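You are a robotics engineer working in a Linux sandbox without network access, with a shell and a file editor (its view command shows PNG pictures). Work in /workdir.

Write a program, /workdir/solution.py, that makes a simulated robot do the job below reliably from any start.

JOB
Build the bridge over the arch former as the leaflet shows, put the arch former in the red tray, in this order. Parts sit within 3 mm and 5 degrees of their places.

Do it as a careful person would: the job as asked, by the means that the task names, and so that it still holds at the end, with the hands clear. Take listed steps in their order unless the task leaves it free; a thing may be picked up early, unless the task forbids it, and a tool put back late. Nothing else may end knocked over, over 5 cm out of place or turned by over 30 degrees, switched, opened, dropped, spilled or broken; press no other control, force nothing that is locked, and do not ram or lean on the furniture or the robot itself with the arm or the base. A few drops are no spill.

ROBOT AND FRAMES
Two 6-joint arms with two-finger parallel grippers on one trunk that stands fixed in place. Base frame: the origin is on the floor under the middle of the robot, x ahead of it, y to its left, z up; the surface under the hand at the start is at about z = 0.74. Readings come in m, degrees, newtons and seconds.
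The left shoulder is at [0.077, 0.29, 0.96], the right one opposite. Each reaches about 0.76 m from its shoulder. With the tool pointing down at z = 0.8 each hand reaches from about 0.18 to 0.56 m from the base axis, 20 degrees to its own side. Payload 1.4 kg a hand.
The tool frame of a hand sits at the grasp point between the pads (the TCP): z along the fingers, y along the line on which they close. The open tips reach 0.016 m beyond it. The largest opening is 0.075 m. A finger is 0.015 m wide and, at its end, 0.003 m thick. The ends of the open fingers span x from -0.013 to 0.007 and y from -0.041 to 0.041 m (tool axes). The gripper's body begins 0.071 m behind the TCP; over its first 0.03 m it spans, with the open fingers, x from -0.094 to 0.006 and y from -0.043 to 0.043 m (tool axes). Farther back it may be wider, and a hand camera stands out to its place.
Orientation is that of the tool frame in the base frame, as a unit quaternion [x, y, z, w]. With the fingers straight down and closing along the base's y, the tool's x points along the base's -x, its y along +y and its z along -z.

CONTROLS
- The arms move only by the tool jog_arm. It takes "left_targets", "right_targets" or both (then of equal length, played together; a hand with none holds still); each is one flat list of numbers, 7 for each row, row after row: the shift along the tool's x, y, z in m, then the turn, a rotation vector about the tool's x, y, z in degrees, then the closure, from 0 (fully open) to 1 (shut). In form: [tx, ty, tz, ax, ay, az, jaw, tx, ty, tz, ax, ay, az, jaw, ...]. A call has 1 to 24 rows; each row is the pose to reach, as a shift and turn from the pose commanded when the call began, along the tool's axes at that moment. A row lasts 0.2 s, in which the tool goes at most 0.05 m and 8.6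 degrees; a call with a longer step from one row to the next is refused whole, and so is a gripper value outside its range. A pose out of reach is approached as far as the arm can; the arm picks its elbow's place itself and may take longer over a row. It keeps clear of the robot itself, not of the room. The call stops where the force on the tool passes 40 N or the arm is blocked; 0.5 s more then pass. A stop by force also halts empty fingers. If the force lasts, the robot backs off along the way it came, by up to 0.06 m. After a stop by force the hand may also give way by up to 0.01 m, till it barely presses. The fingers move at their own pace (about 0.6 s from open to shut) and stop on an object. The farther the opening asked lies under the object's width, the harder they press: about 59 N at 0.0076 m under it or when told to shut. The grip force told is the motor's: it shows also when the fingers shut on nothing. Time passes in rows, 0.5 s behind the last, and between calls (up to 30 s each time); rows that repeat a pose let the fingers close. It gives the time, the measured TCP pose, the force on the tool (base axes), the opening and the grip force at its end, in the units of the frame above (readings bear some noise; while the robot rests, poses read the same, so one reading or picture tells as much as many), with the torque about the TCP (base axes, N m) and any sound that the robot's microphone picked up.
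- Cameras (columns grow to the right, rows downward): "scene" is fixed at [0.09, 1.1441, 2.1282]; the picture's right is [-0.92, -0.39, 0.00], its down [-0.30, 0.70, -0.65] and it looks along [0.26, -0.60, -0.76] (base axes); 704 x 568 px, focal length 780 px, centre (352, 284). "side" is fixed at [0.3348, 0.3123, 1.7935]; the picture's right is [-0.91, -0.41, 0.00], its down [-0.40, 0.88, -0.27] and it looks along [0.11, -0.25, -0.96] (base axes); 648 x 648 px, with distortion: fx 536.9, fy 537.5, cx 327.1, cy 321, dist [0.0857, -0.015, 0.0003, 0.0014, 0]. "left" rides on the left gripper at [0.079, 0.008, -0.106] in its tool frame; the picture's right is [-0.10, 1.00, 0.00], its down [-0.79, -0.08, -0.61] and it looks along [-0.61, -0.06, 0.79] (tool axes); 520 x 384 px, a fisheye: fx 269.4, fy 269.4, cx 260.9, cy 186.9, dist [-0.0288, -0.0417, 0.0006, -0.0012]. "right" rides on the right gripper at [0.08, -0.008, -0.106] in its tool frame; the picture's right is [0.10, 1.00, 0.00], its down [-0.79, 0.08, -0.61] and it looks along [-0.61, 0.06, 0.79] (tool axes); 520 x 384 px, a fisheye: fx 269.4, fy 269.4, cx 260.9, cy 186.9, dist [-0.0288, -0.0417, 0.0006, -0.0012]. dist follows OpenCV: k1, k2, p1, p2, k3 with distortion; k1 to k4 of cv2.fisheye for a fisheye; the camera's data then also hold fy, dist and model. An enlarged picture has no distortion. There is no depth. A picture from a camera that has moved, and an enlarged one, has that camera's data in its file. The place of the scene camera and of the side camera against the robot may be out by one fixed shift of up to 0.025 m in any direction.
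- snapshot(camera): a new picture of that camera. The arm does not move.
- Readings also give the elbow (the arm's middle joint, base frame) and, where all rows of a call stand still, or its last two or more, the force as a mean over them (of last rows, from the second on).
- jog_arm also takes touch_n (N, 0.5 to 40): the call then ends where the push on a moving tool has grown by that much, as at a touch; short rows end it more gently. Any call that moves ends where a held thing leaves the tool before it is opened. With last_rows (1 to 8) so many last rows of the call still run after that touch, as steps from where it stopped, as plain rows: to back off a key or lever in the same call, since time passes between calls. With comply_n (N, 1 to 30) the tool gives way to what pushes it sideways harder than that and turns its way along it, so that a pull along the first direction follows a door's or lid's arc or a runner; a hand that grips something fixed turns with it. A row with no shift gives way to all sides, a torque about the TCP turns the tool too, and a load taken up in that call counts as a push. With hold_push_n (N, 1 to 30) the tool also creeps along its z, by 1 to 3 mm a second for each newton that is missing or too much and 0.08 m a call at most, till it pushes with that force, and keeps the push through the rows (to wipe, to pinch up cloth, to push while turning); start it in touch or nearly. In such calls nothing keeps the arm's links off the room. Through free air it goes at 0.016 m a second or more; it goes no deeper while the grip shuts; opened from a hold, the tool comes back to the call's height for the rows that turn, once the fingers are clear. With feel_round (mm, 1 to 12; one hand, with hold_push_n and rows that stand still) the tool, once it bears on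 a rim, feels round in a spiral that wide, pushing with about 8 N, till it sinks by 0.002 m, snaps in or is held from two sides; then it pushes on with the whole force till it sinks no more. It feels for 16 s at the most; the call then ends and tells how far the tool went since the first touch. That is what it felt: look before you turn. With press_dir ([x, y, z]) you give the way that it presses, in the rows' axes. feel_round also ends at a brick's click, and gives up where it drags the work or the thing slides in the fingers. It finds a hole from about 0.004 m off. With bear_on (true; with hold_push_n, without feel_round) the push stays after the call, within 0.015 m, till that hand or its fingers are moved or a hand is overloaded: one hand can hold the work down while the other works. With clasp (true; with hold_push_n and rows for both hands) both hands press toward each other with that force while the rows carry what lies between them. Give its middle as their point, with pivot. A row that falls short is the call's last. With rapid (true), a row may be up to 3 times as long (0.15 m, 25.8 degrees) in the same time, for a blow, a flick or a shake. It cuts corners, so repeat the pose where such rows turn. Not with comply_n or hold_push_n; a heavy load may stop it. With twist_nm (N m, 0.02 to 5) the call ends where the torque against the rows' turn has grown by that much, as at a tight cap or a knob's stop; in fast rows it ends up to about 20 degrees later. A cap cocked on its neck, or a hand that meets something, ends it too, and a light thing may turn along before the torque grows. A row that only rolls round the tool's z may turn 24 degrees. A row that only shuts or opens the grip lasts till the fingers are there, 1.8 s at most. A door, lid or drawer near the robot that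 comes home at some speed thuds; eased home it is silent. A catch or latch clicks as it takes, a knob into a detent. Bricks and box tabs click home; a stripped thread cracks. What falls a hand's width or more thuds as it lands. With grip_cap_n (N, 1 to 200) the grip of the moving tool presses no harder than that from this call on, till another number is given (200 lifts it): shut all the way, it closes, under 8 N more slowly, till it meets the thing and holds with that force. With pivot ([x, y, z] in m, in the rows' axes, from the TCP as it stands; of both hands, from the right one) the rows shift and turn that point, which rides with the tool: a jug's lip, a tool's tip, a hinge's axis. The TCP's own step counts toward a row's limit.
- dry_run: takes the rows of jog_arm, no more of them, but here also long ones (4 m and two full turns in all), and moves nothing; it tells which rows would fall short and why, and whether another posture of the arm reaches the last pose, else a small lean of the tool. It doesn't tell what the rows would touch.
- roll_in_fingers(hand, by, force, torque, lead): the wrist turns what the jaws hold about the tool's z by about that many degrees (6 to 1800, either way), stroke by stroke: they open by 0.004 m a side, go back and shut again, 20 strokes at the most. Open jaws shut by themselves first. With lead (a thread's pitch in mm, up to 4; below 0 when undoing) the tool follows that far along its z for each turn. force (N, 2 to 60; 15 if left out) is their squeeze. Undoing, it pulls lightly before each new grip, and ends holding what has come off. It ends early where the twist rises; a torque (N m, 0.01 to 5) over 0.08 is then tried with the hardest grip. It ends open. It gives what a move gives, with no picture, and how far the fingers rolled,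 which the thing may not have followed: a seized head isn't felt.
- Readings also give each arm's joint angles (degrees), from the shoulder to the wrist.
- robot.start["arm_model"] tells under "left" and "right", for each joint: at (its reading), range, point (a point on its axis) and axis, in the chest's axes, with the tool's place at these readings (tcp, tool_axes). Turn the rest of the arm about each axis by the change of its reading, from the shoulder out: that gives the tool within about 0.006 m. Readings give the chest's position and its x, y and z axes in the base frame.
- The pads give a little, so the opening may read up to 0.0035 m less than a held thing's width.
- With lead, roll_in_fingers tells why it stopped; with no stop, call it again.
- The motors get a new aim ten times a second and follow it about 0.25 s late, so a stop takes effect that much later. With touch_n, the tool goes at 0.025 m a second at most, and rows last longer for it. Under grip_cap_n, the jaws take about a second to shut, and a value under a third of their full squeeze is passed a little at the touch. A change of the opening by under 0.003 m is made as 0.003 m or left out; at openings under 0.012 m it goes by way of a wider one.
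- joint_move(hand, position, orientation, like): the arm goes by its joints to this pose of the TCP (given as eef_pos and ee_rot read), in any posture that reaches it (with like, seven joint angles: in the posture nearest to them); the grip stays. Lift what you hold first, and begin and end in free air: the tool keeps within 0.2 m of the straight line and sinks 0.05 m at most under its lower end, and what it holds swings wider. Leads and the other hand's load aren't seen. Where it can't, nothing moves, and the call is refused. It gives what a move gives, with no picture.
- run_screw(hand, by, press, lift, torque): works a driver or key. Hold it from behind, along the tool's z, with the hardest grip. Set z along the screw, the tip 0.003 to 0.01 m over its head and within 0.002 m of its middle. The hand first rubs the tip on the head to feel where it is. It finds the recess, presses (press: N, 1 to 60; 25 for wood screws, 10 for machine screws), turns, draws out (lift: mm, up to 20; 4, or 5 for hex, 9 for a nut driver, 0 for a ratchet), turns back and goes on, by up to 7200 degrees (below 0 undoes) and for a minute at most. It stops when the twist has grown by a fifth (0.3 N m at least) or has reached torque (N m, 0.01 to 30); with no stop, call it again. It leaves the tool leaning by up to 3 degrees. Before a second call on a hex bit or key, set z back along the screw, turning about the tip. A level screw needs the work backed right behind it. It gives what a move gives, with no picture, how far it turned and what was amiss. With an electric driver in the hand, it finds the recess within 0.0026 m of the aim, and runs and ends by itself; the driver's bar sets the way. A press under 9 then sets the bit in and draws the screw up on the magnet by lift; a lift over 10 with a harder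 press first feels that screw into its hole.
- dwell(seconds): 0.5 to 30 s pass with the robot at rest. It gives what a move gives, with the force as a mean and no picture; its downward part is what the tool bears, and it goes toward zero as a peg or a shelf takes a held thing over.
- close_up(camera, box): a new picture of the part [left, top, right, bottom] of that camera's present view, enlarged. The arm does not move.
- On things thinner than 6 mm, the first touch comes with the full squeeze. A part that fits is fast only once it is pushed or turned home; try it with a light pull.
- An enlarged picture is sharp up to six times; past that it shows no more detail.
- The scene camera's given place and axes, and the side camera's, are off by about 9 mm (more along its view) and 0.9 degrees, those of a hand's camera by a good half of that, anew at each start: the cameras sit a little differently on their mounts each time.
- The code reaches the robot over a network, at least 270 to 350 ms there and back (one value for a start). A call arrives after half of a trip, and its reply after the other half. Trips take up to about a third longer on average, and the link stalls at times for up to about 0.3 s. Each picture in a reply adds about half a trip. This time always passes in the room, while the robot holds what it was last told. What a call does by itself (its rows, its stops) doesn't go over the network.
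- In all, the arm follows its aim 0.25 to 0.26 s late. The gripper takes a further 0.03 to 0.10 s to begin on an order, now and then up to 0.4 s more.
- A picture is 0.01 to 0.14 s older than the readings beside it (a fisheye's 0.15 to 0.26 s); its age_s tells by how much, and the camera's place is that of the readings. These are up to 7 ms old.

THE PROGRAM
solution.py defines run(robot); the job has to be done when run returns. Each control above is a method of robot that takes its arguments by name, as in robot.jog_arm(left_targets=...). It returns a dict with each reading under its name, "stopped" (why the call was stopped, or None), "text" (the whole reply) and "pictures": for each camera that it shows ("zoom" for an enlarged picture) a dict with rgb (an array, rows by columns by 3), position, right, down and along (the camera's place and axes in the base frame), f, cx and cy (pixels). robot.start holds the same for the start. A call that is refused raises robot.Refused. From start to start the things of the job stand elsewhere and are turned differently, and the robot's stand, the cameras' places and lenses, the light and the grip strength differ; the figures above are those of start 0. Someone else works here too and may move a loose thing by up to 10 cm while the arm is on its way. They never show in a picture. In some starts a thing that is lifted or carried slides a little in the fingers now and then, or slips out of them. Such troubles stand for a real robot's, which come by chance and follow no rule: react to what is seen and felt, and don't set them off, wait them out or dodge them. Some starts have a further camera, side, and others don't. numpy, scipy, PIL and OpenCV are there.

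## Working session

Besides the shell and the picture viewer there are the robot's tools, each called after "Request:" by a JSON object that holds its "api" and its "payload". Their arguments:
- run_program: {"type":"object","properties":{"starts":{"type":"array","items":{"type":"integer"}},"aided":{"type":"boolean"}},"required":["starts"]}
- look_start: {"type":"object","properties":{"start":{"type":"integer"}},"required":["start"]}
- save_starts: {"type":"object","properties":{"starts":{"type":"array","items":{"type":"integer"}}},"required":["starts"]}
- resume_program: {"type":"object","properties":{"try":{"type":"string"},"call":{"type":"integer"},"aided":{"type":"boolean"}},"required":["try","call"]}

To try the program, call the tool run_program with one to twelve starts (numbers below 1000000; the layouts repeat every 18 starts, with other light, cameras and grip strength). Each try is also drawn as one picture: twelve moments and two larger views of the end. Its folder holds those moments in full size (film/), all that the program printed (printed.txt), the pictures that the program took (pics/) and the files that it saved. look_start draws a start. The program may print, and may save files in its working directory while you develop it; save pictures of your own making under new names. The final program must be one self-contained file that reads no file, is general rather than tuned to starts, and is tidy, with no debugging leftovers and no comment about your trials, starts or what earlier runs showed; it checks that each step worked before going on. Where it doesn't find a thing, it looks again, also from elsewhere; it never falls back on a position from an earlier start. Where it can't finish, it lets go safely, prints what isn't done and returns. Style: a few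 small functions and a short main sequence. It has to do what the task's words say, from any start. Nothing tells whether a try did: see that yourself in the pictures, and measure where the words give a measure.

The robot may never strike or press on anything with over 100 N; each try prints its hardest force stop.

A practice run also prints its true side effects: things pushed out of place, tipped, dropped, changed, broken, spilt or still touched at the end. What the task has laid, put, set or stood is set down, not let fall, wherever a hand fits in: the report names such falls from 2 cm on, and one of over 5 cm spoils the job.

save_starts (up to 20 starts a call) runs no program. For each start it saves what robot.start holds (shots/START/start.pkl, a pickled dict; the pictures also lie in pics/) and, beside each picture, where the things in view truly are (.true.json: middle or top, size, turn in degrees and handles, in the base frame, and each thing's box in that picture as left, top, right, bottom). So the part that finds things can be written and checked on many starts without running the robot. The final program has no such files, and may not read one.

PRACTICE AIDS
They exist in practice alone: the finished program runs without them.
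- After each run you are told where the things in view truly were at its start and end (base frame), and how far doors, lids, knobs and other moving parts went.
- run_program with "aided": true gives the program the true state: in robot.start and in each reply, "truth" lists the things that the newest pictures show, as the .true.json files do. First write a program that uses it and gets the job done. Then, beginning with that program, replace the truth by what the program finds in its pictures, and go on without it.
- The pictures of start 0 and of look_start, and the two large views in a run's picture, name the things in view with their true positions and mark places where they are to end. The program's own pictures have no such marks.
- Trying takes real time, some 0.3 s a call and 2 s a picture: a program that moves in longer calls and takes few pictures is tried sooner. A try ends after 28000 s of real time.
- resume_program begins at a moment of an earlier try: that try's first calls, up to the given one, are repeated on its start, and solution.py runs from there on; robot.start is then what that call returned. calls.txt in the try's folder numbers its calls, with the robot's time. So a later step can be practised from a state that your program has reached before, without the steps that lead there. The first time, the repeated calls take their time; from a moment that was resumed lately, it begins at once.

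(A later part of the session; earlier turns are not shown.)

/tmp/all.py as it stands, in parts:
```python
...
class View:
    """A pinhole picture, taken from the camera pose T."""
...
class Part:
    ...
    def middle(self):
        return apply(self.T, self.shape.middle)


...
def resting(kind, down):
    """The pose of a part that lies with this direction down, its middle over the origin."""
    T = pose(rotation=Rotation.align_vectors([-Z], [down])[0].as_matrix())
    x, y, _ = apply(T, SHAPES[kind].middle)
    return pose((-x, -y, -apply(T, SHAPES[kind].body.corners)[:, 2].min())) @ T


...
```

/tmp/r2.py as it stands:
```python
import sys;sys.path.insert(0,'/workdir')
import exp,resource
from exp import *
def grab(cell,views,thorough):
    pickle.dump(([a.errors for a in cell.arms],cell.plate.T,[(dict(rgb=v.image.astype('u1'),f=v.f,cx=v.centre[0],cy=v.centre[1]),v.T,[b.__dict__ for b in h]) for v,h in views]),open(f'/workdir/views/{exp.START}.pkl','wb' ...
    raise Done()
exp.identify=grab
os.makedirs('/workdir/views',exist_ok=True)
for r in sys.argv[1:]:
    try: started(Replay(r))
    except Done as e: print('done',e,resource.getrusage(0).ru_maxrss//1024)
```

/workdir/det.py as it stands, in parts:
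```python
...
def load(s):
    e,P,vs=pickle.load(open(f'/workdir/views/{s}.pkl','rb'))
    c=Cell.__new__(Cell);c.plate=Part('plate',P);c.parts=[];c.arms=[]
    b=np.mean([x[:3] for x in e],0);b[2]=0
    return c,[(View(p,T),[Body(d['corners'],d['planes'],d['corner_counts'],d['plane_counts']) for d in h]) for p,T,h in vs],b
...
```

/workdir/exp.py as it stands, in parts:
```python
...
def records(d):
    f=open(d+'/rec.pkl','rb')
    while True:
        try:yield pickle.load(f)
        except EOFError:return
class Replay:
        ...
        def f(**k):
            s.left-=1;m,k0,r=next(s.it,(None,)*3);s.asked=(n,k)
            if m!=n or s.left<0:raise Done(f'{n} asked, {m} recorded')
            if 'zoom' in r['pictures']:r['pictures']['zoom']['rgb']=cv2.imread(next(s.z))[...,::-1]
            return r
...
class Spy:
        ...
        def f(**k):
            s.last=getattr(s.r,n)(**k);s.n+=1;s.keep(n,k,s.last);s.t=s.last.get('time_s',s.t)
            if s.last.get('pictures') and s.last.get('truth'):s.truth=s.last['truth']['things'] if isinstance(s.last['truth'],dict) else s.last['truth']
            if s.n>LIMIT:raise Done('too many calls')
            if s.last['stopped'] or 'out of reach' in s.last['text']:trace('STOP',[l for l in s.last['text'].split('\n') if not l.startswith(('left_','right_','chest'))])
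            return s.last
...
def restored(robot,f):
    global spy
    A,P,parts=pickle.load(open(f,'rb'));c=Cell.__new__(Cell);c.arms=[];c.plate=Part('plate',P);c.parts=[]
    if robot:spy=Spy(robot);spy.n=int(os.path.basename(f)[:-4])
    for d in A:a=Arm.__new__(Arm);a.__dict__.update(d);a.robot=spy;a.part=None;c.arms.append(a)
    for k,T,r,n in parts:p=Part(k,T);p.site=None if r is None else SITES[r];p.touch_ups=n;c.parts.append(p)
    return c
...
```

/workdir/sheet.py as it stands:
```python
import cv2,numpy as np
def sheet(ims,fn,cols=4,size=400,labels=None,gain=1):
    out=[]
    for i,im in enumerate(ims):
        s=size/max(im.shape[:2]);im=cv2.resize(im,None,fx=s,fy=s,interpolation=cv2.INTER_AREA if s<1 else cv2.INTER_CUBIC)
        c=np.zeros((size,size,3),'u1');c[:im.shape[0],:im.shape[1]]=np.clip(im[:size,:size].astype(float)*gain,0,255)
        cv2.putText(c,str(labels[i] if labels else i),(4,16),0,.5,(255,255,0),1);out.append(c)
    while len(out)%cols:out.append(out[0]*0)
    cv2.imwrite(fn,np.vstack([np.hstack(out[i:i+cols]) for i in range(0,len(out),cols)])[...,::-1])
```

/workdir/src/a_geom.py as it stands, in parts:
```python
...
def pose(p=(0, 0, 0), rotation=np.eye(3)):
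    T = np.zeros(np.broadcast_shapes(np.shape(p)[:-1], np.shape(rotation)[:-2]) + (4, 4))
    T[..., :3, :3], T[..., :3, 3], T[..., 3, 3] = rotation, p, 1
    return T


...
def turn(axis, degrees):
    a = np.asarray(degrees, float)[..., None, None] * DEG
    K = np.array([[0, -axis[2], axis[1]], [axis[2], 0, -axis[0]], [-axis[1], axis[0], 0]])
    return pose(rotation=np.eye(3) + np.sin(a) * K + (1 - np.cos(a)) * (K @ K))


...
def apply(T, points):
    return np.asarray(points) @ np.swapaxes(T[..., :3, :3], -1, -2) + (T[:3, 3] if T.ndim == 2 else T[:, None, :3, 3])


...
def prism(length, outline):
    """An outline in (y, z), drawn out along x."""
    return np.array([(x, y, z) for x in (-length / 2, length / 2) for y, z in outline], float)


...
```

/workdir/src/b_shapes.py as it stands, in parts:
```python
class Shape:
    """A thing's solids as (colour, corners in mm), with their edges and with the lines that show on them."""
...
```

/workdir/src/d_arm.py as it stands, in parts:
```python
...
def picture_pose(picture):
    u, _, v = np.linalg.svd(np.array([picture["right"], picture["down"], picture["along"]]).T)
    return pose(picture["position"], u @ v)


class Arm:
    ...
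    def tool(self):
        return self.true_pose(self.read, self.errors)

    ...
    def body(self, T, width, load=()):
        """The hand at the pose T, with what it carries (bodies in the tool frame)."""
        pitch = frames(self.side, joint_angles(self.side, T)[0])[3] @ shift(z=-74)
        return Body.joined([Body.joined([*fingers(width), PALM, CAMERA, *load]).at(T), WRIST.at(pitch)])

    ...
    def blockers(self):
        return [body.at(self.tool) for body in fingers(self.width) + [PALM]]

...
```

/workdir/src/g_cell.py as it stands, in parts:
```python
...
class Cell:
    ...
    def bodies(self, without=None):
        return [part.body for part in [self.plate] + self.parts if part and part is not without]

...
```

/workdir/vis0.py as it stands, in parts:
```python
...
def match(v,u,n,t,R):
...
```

View /tmp/s.png

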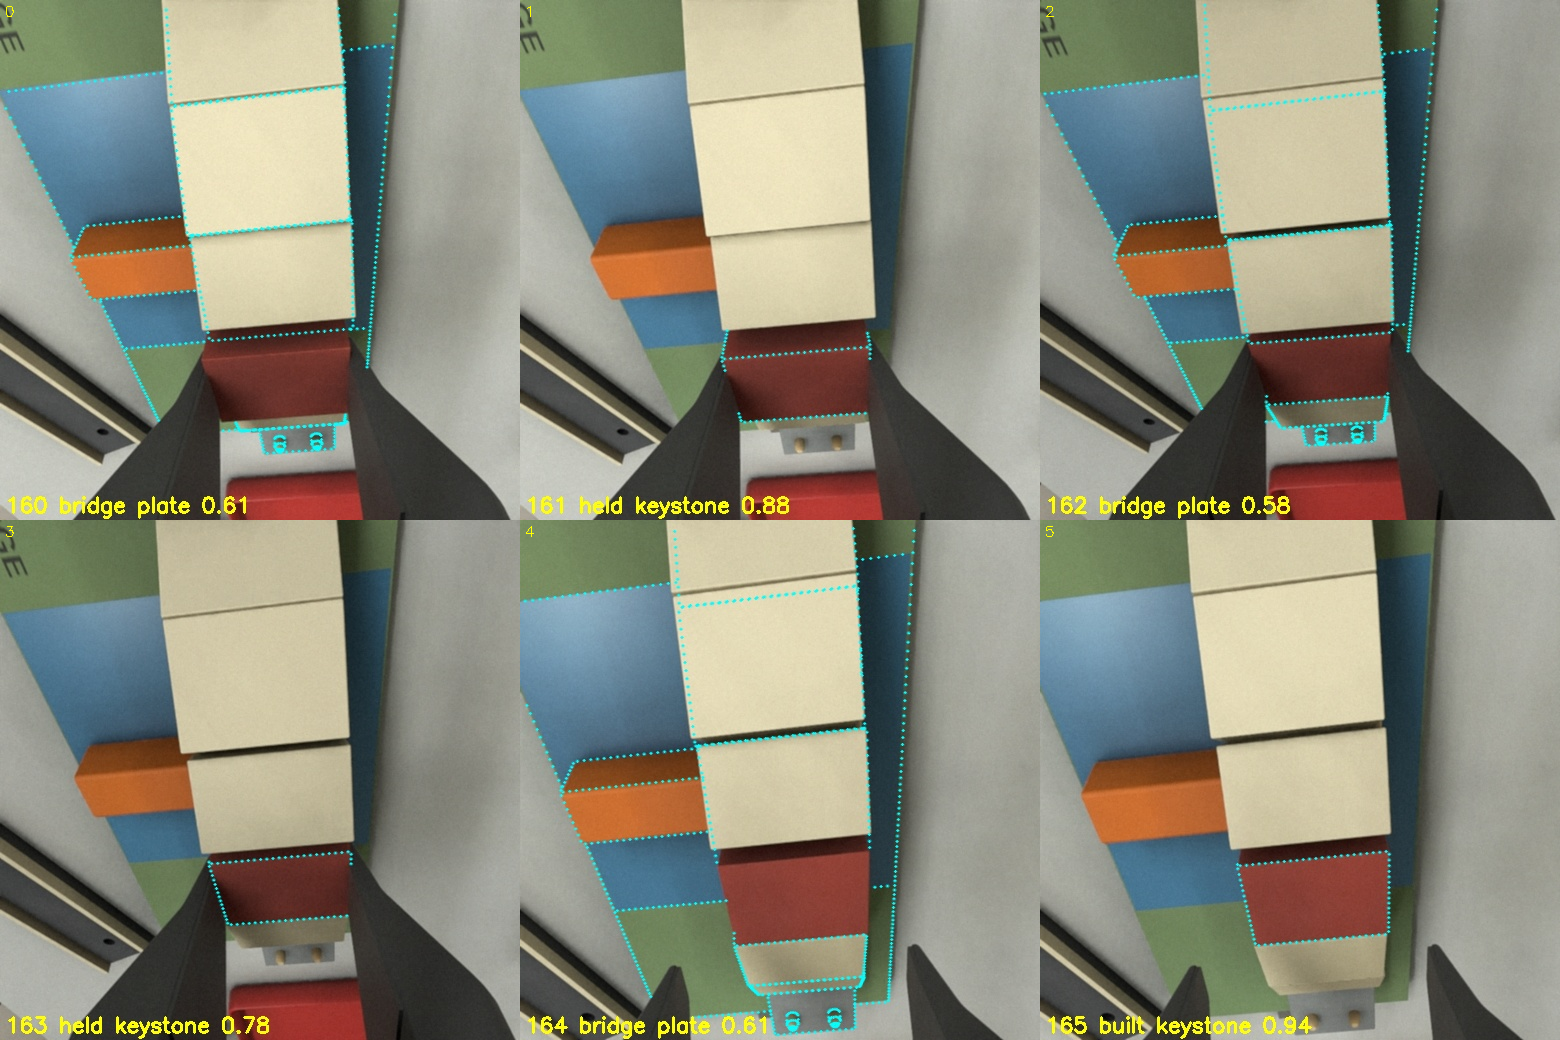

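```bash
cd /workdir && export OMP_NUM_THREADS=1 OPENBLAS_NUM_THREADS=1 && cat > restcal.py <<'E'
import sys;sys.path.insert(0,'/workdir')
import exp
from exp import *
import glob,re
def lookalikes(part):
    ground=pose([*part.middle[:2],part.body.corners[:,2].min()])
    for down in RESTS[part.kind]:
        poses=ground@turn(Z,np.arange(0,360,5))@resting(part.kind,down)
        d=np.linalg.norm(apply(poses,part.shape.body.corners)[:,:,None]-part.body.corners,axis=3).min(2).mean(1)
        yield from poses[[d.argmin(),d.argmin()-36]]
for run in sys.argv[1:]:
    d=glob.glob(f'/workdir/runs/{run}*')[0];Z_=sorted(glob.glob(d+'/pics/*zoom.png'),key=lambda f:int(os.path.basename(f).split('_')[0]))
    R=list(records(d));zi={};w={}
    for i,(n,k,r) in enumerate(R):
        if 'zoom' in r['pictures']:zi[i]=Z_[len(zi)]
    snaps=sorted(int(os.path.basename(f)[:-4]) for f in glob.glob(d+'/snaps/*'));out=[]
    for l in open(d+'/log.txt'):
        m=re.match(r'\[(\d+)\] MOVE (\w+) (\w+) .* from \[ *(\S+) +(\S+?) *\]',l)
        if m:mv=m;cnt=0;c=restored(None,d+f'/snaps/{max(s for s in snaps if s<=int(m[1]))}.pkl');p=min(c.parts,key=lambda p:np.linalg.norm(p.T[:2,3]*1000-[float(m[4]),float(m[5])]))
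        m=re.match(r'\[(\d+)\] +#\d+ lying (\w+) (\S+)',l)
        if m and m[2]==mv[3] and m[2] in('stone','keystone','pier') and cnt<2:
            cnt+=1;i=int(m[1]);r=R[i][2];a=c.arms[mv[2]=='right'];pic=r['pictures']['zoom'];pic['rgb']=cv2.imread(zi[i])[...,::-1]
            a.read=picture_pose(pic)@inv(a.given_mount);a.width=next(R[j][2] for j in range(i,0,-1) if R[j][0]=='jog_arm')[a.name+'_grip_width']*1000
            v=View(pic,a.tool@a.mount);B=a.blockers()+c.bodies(without=p);f=Fit(p.shape,p.T,v,LYING,B);p.T=f.T
            alt=[Fit(p.shape,T,v,LYING,B) for T in lookalikes(p)];alt=[g for g in alt if abs(g.T[2,:3]-f.T[2,:3]).max()>.3]
            g=max(alt,key=lambda g:g.score);out.append(f"{m[2][0]}{f.score*100:.0f}/{g.score*100:.0f}"+(f"!!({i})" if g.score>f.score-.03 else ''))
    print(run[-3:],*out)
E
time python3 restcal.py 025_start117 025_start108 025_start115 025_start114 025_start119
```

```text
117 s67/45 s75/51 s68/37 s80/52 s76/49 s64/48 s92/56 s82/54 s90/57 s85/59 s80/46 s74/50 s76/45 s76/50 s48/54!!(298) s53/55!!(300) k88/56 k79/56 p76/27 p77/22 p78/21 p72/21
108 s93/51 s85/57 s89/33 s85/55 s69/42 s75/47 s79/46 s86/54 s93/63 s82/60 s20/16 s77/47 s79/51 s78/52 s82/57 s43/66!!(343) s42/70!!(375) s45/66!!(406) s51/57!!(438) s50/66!!(441) s45/60!!(454) s50/64!!(456) s51/67!!(459) s50/66!!(461) s39/36!!(484)
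115 p79/17 p70/23 s71/49 s78/50 s74/50 s82/53 s73/46 s67/49 s85/53 s79/50
114 p82/27 p80/14 s78/50 s72/52 s83/54 s79/53 s80/50 s73/49 s83/50 s84/60 s78/48 s76/49 s69/51 s75/53 s74/59 s52/54!!(309) s75/48 s78/53 k81/59 k74/46 p75/34 p80/23 p84/23 p81/26
119 s75/49 s65/41 s67/46 s80/53 s75/43 s67/48 s61/37 s60/47 s74/48 s82/54 s74/43 s76/54 s70/44 s74/49 s65/44 s69/44 s74/51 k79/50 k75/42 p63/14 p66/18 p78/16 p79/20
real	0m42.371s
user	0m41.260s
sys	0m1.700s
```

```bash
cd /workdir && export OMP_NUM_THREADS=1 OPENBLAS_NUM_THREADS=1 && grep -E "^\[(29[6-9]|300)\].*(lying|MOVE)" runs/025_start117/log.txt | cut -c1-150; grep -E "^\[(30[4-9]|31[0-9])\].*(lying|MOVE|held)" runs/025_start114/log.txt | cut -c1-150; python3 - <<'E'
import sys;sys.path.insert(0,'/workdir')
from exp import *
R=list(records('/workdir/runs/025_start117'))
T=R[298][2]['truth'];T=T['things'] if isinstance(T,dict) else T
for t in T:
    if t['name']=='arch stone' and t['centre'][2]<.77:print(t)
import re
def n(run,i):return re.search(r'\[%d\] +#(\d+) lying'%i,open(f'runs/{run}/log.txt').read())[1]
ims=[cv2.imread(f'runs/{r}/fits/{int(n(r,i)):03d}.jpg')[...,::-1] for r,i in(('025_start117',298),('025_start117',300),('025_start114',309))]
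sheet(ims,'/tmp/s.png',3,520)
E
```

```text
[296] MOVE left stone w44 twist 0 from [400.49 289.42] to [480.3   12.   812.92] last=True tilt 0 lean d12 real 1093 cpu 68 sim 690
[298]    #140 lying stone 0.48 275 [ 1.44  3.82 -0.59 -0.03 -0.11  1.46]
[300]    #141 lying stone 0.53 302 [ 0.67  0.61 -0.85 -0.05 -0.18  0.04]
[304] MOVE left stone w44 twist 0 from [390.73 226.81] to [629.83  34.97 819.72] last=True tilt 18 lean d40 real 1103 cpu 58 sim 667
[307]    #119 lying stone 0.74 243 [ 3.11  1.41 -0.9  -0.38  0.04  1.46]
[309]    #120 lying stone 0.52 310 [-1.94  1.29  0.98  0.01  0.24 -0.16]
[316]    #122 held stone 0.76 111 [ 0.28 -2.29 -3.06  0.27  0.19 -0.45]
[319]    #124 held stone 0.78 95 [-0.06 -0.49 -0.11  0.09 -0.12 -0.04]
{'name': 'arch stone', 'centre': [0.401, 0.302, 0.754], 'size': [0.031, 0.044, 0.026], 'yaw': 13.0, 'tilt': 81, 'foot_top_z': [0.736, 0.771]}
```

View /tmp/s.png

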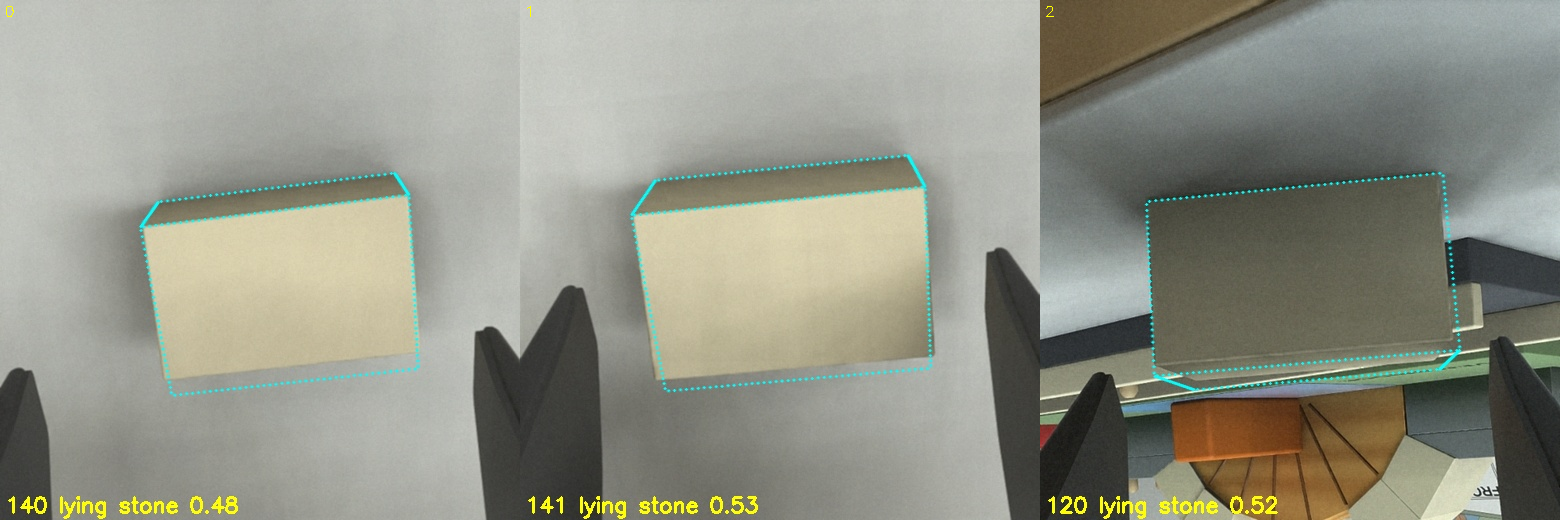

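```bash
cd /workdir && export OMP_NUM_THREADS=1 OPENBLAS_NUM_THREADS=1 && sed -e 's/^            g=max(alt.*/            if (run[-3:],i) in(("117",298),("117",300),("114",309)):\n                print([(round(g.score,2),g.T[2,:3].round(1).tolist(),between(g.guess,g.T).round(1).tolist()) for g in [f]+alt]);IM+=[draw(v,[(p.shape,g.T)]) for g in sorted(alt,key=lambda g:-g.score)[:2]]/' -e 's/^for run in sys.argv/IM=[]\nfor run in sys.argv/' restcal.py > /tmp/r2.py && echo "sheet(IM,'/tmp/s.png',3,440)" >> /tmp/r2.py && python3 /tmp/r2.py 025_start117 025_start114
```

```text
[(0.48, [-0.0, -0.0, 1.0], [1.4, 3.8, -0.6, -0.0, -0.1, 1.5]), (0.31, [0.0, -0.0, -1.0], [0.6, 0.2, 0.8, -0.0, -0.0, -1.6]), (0.31, [-0.0, 0.0, -1.0], [0.6, 0.2, 0.8, -0.0, -0.0, -1.6]), (0.54, [0.0, -1.0, 0.1], [-0.2, 0.4, 1.1, -0.2, 0.7, -1.6]), (0.26, [-0.0, -1.0, 0.2], [-0.4, -0.6, 0.0, 0.0, -0.0, -1.6]), (0.16, [-1.0, -0.0, 0.0], [-9.7, 5.2, -0.3, -0.0, -0.1, -1.7]), (0.21, [-1.0, -0.0, -0.0], [-8.8, 1.8, -0.3, 0.1, -0.2, -1.7])]
[(0.53, [-0.0, -0.0, 1.0], [0.7, 0.6, -0.9, -0.0, -0.2, 0.0]), (0.32, [0.0, 0.0, -1.0], [-4.4, -1.0, 0.4, -0.0, 0.0, -1.6]), (0.32, [-0.0, -0.0, -1.0], [-4.4, -1.0, 0.4, -0.0, 0.0, -1.6]), (0.55, [-0.0, -1.0, 0.1], [-0.2, 0.2, 1.2, -0.0, 1.4, -1.4]), (0.27, [0.0, -1.0, 0.2], [1.3, -0.1, -0.5, 0.1, -0.0, -1.7]), (0.12, [-1.0, 0.0, -0.0], [-0.2, 8.9, 0.0, 0.0, 0.0, -1.5]), (0.19, [-1.0, -0.0, -0.0], [0.3, 6.4, 0.1, 0.0, 0.0, -1.7])]
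117
[(0.52, [-0.0, 0.0, 1.0], [-1.9, 1.3, 1.0, 0.0, 0.2, -0.2]), (0.54, [0.0, 0.0, -1.0], [1.7, -1.7, 0.8, -0.2, 0.3, -1.6]), (0.54, [-0.0, -0.0, -1.0], [1.7, -1.7, 0.8, -0.2, 0.3, -1.6]), (0.4, [0.0, -1.0, 0.2], [1.5, -1.1, -0.4, -0.2, 0.1, -1.2]), (0.43, [-0.0, -1.0, 0.2], [3.5, -2.6, -0.4, -0.0, -0.0, -0.8]), (0.17, [-1.0, -0.0, 0.0], [2.7, -1.2, -0.2, -0.2, 0.1, -1.8]), (0.34, [-1.0, 0.0, 0.0], [4.2, 3.9, 0.2, -0.1, 0.1, -1.3])]
114
```

View /tmp/s.png

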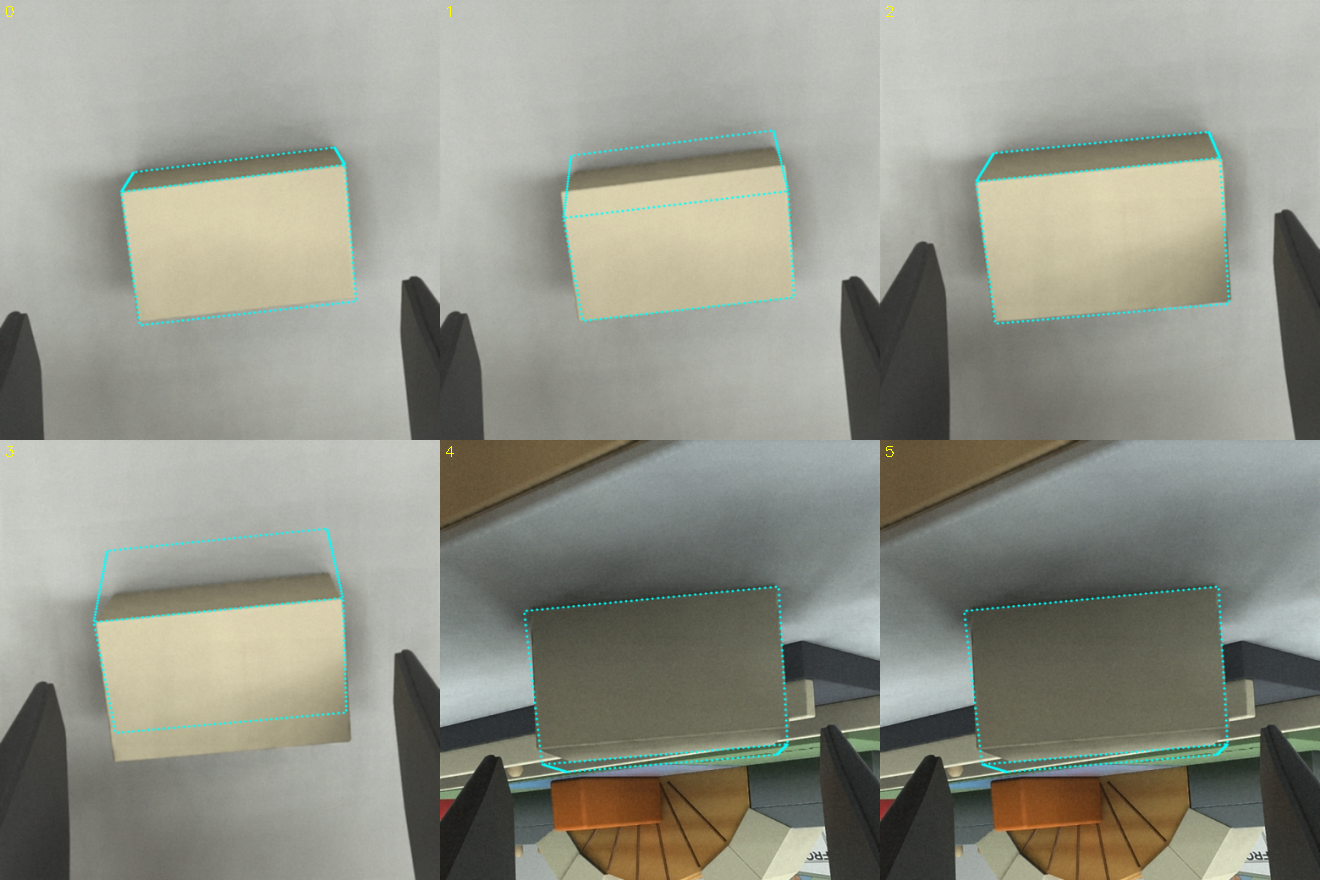

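```bash
cd /workdir && export OMP_NUM_THREADS=1 OPENBLAS_NUM_THREADS=1 && sed -e 's/^            g=max(alt.*/            g=max(alt,key=lambda g:g.score)\n            if m[2]!="pier" and f.score>.41:D.append((run[-3:],i,v,B,f.T,g.T,f.score,g.score))/' -e 's/^for run in sys.argv/D=[]\nfor run in sys.argv/' restcal.py > /tmp/r2.py && cat >> /tmp/r2.py <<'E'
for d in D:d[2].image=d[2].image.astype('u1')
pickle.dump(D,open('/tmp/rest.pkl','wb'))
E
python3 /tmp/r2.py 025_start117 025_start114 025_start108 025_start119 >/dev/null; cat > /tmp/r3.py <<'E'
import sys;sys.path.insert(0,'/workdir')
from exp import *
D=pickle.load(open('/tmp/rest.pkl','rb'))
for d in D:d[2].image=d[2].image.astype('f4')
side=[d for d in D if d[7]>d[6] and d[0]!='114'][:6];up=[d for d in D if d not in side and (d[7]<d[6] or d[0]=='114')];low=[d for d in up if d[6]<.66];up=up[::3]
def ev(wi,wo,h,L,b):
    s=Shape([('tan',prism(L,[(-wi,0),(wi,0),(wo,h),(-wo,h)]))],bevel=b)
    f=lambda S,k:np.mean([Fit(s,d[k],d[2],LYING,d[3]).score for d in S])
    print((wi,wo,h,L,b),f'up {f(up,4):.3f}/{f(up,5):.3f} low {f(low,4):.3f}/{f(low,5):.3f} side {f(side,5):.3f}/{f(side,4):.3f}',flush=True)
print(len(up),len(low),len(side))
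for a in[(11.37,15.68,26.38,44,0),(11.37,15.68,26.38,44,.5),(11.37,15.68,26.38,44,1),(11.45,15.6,26,44,0),(11.45,15.6,26,44,.5),(11.45,15.6,26,44,1),(11.55,15.8,26.38,44,1),(11.6,15.8,26,44,1),(11.6,15.8,26,44,1.5),(11.3,15.4,25.7,43.6,0)]:ev(*a)
E
time python3 /tmp/r3.py
```

```text
23 6 6
(11.37, 15.68, 26.38, 44, 0) up 0.778/0.501 low 0.620/0.485 side 0.647/0.477
(11.37, 15.68, 26.38, 44, 0.5) up 0.760/0.495 low 0.633/0.485 side 0.677/0.487
(11.37, 15.68, 26.38, 44, 1) up 0.726/0.487 low 0.617/0.483 side 0.689/0.491
(11.45, 15.6, 26, 44, 0) up 0.766/0.494 low 0.638/0.482 side 0.720/0.480
(11.45, 15.6, 26, 44, 0.5) up 0.745/0.482 low 0.640/0.485 side 0.754/0.492
(11.45, 15.6, 26, 44, 1) up 0.699/0.467 low 0.610/0.463 side 0.771/0.497
(11.55, 15.8, 26.38, 44, 1) up 0.758/0.496 low 0.614/0.481 side 0.683/0.488
(11.6, 15.8, 26, 44, 1) up 0.770/0.485 low 0.629/0.484 side 0.758/0.488
(11.6, 15.8, 26, 44, 1.5) up 0.703/0.456 low 0.624/0.453 side 0.762/0.483
(11.3, 15.4, 25.7, 43.6, 0) up 0.743/0.491 low 0.661/0.460 side 0.767/0.484
real	0m30.637s
user	0m28.602s
sys	0m2.381s
```

```bash
cd /workdir && export OMP_NUM_THREADS=1 OPENBLAS_NUM_THREADS=1 && sed -i 's/^for a in\[.*/for a in[(11.55,15.7,26,44,.3),(11.55,15.7,26,44,.6),(11.55,15.75,26,44.2,.8),(11.4,15.75,26,44,.5),(11.3,15.75,25.9,44,.3),(11.5,15.85,26,44.2,.9),(11.4,15.8,26,44.2,.7)]:ev(*a)/' /tmp/r3.py && python3 /tmp/r3.py
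```

```text
23 6 6
(11.55, 15.7, 26, 44, 0.3) up 0.772/0.494 low 0.656/0.485 side 0.726/0.486
(11.55, 15.7, 26, 44, 0.6) up 0.769/0.489 low 0.637/0.482 side 0.747/0.490
(11.55, 15.75, 26, 44.2, 0.8) up 0.742/0.472 low 0.652/0.478 side 0.825/0.492
(11.4, 15.75, 26, 44, 0.5) up 0.782/0.487 low 0.642/0.482 side 0.741/0.486
(11.3, 15.75, 25.9, 44, 0.3) up 0.785/0.485 low 0.676/0.481 side 0.782/0.488
(11.5, 15.85, 26, 44.2, 0.9) up 0.755/0.476 low 0.650/0.484 side 0.821/0.497
(11.4, 15.8, 26, 44.2, 0.7) up 0.754/0.471 low 0.656/0.481 side 0.815/0.494
```

```bash
cd /workdir && export OMP_NUM_THREADS=1 OPENBLAS_NUM_THREADS=1 && sed -i 's/^for a in\[.*/for a in[(11.2,15.65,25.8,44,0),(11.25,15.7,25.9,44,0),(11.1,15.65,25.7,44,0),(11.3,15.65,25.7,43.9,0)]:ev(*a)/' /tmp/r3.py && python3 /tmp/r3.py
```

```text
23 6 6
(11.2, 15.65, 25.8, 44, 0) up 0.779/0.479 low 0.669/0.468 side 0.806/0.484
(11.25, 15.7, 25.9, 44, 0) up 0.782/0.491 low 0.644/0.462 side 0.765/0.481
(11.1, 15.65, 25.7, 44, 0) up 0.763/0.469 low 0.659/0.470 side 0.816/0.481
(11.3, 15.65, 25.7, 43.9, 0) up 0.782/0.486 low 0.668/0.460 side 0.822/0.487
```

```bash
cd /workdir && grep -hE "(lying|found ....) tray" runs/025_*/log.txt | awk '{print $3,$(NF>12?6:5),$5,$6}' | head -0; grep -hE "lying tray" runs/025_*/log.txt | cut -c1-100; grep -hE "found .... tray" runs/025_*/log.txt | awk '{printf "%s/%s ",$4,$6}'; echo; python3 - <<'E'
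import re,glob,numpy as np
S=[]
for f in glob.glob('/workdir/runs/025_*/log.txt'):
    for l in open(f):
        m=re.search(r'\[(\d+)\].*bridge plate (\S+) (\d+) \[(.*)\]',l)
        if m and int(m[1])<440 and '113' not in f:v=np.array(m[4].split(),float);S.append((float(m[2]),int(m[3]),np.linalg.norm(v[:3]),np.linalg.norm(v[3:])))
S=np.array(S);print(len(S));print(np.percentile(S,[0,1,5,20,50,80,95,99,100],axis=0).round(2));print(S[(S[:,0]<.46)|(S[:,2]>5)].round(2).tolist())
E
python3 - <<'E'
import json,numpy as np
c=json.load(open('/workdir/start0/pics/000_scene.json'));R=np.array([c['right'],c['down'],c['along']]).T
for u,v in((408,566),(545,150),(20,435),(303,82)):
    d=R@[(u-c['cx'])/c['f'],(v-c['cy'])/c['f'],1];p=np.array(c['position']);print((p+d*(.74-p[2])/d[2]).round(3))
E
```

```text
[482]    #251 lying tray 0.45 458 [-2.86  3.39 -1.66 -0.2  -0.09  0.5 ]
[515]    #287 lying tray 0.39 560 [-7.75 -2.35 -2.05 -0.49  0.11  0.46]
[508]    #259 lying tray 0.49 457 [ 3.08  7.2  -1.69 -0.17 -0.89 -0.14]
[550]    #262 lying tray 0.49 448 [ 5.11  6.61 -1.3  -0.19 -0.56  0.75]
[509]    #257 lying tray 0.51 502 [ 3.16  2.17 -2.03 -0.07 -0.99  0.28]
[585]    #291 lying tray 0.53 542 [ 1.03 -4.77 -1.26  0.12  0.45  0.17]
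0.67/0.53 0.66/0.53 0.65/0.49 0.64/0.51 0.66/0.54 0.67/0.55 0.65/0.50 0.65/0.50 0.67/0.52 0.67/0.52 0.69/0.56 0.67/0.53 0.71/0.57 0.70/0.56 0.71/0.58 0.69/0.56 0.72/0.61 0.71/0.59 0.72/0.61 0.72/0.61 0.71/0.60 0.71/0.60 0.71/0.60 0.71/0.60 0.71/0.59 0.71/0.59 0.74/0.65 0.68/0.53 0.67/0.52 0.70/0.57 0.70/0.57 0.69/0.55 0.69/0.55 0.69/0.54 0.69/0.54 0.77/0.67 0.77/0.67 0.67/0.52 0.67/0.52 0.74/0.63 0.74/0.63 0.69/0.55 0.69/0.55 0.75/0.63 0.75/0.63 0.67/0.53 0.67/0.53 0.67/0.52 0.66/0.51 0.67/0.52 0.67/0.52 0.69/0.54 0.69/0.54 0.66/0.50 0.66/0.50 0.67/0.52 0.67/0.52 0.71/0.57 0.70/0.56 0.70/0.58 
467
[[4.30000e-01 1.61000e+02 1.10000e-01 2.00000e-02]
 [5.30000e-01 2.07660e+02 2.00000e-01 6.00000e-02]
 [5.70000e-01 2.59000e+02 3.60000e-01 9.00000e-02]
 [6.20000e-01 3.57200e+02 6.80000e-01 1.50000e-01]
 [6.70000e-01 5.32000e+02 1.19000e+00 2.60000e-01]
 [7.50000e-01 6.68000e+02 1.94000e+00 4.10000e-01]
 [8.30000e-01 9.40900e+02 3.06000e+00 6.00000e-01]
 [8.80000e-01 1.06134e+03 4.22000e+00 9.70000e-01]
 [9.20000e-01 1.23800e+03 5.80000e+00 1.69000e+00]]
[[0.43, 684.0, 4.27, 0.56], [0.85, 282.0, 5.3, 0.95], [0.74, 190.0, 5.42, 0.29], [0.64, 289.0, 5.8, 0.79], [0.55, 639.0, 5.24, 0.52]]
[0.205 0.622 0.74 ]
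[ 0.263 -0.604  0.74 ]
[1.015 0.681 0.74 ]
[ 1.01  -0.628  0.74 ]
```

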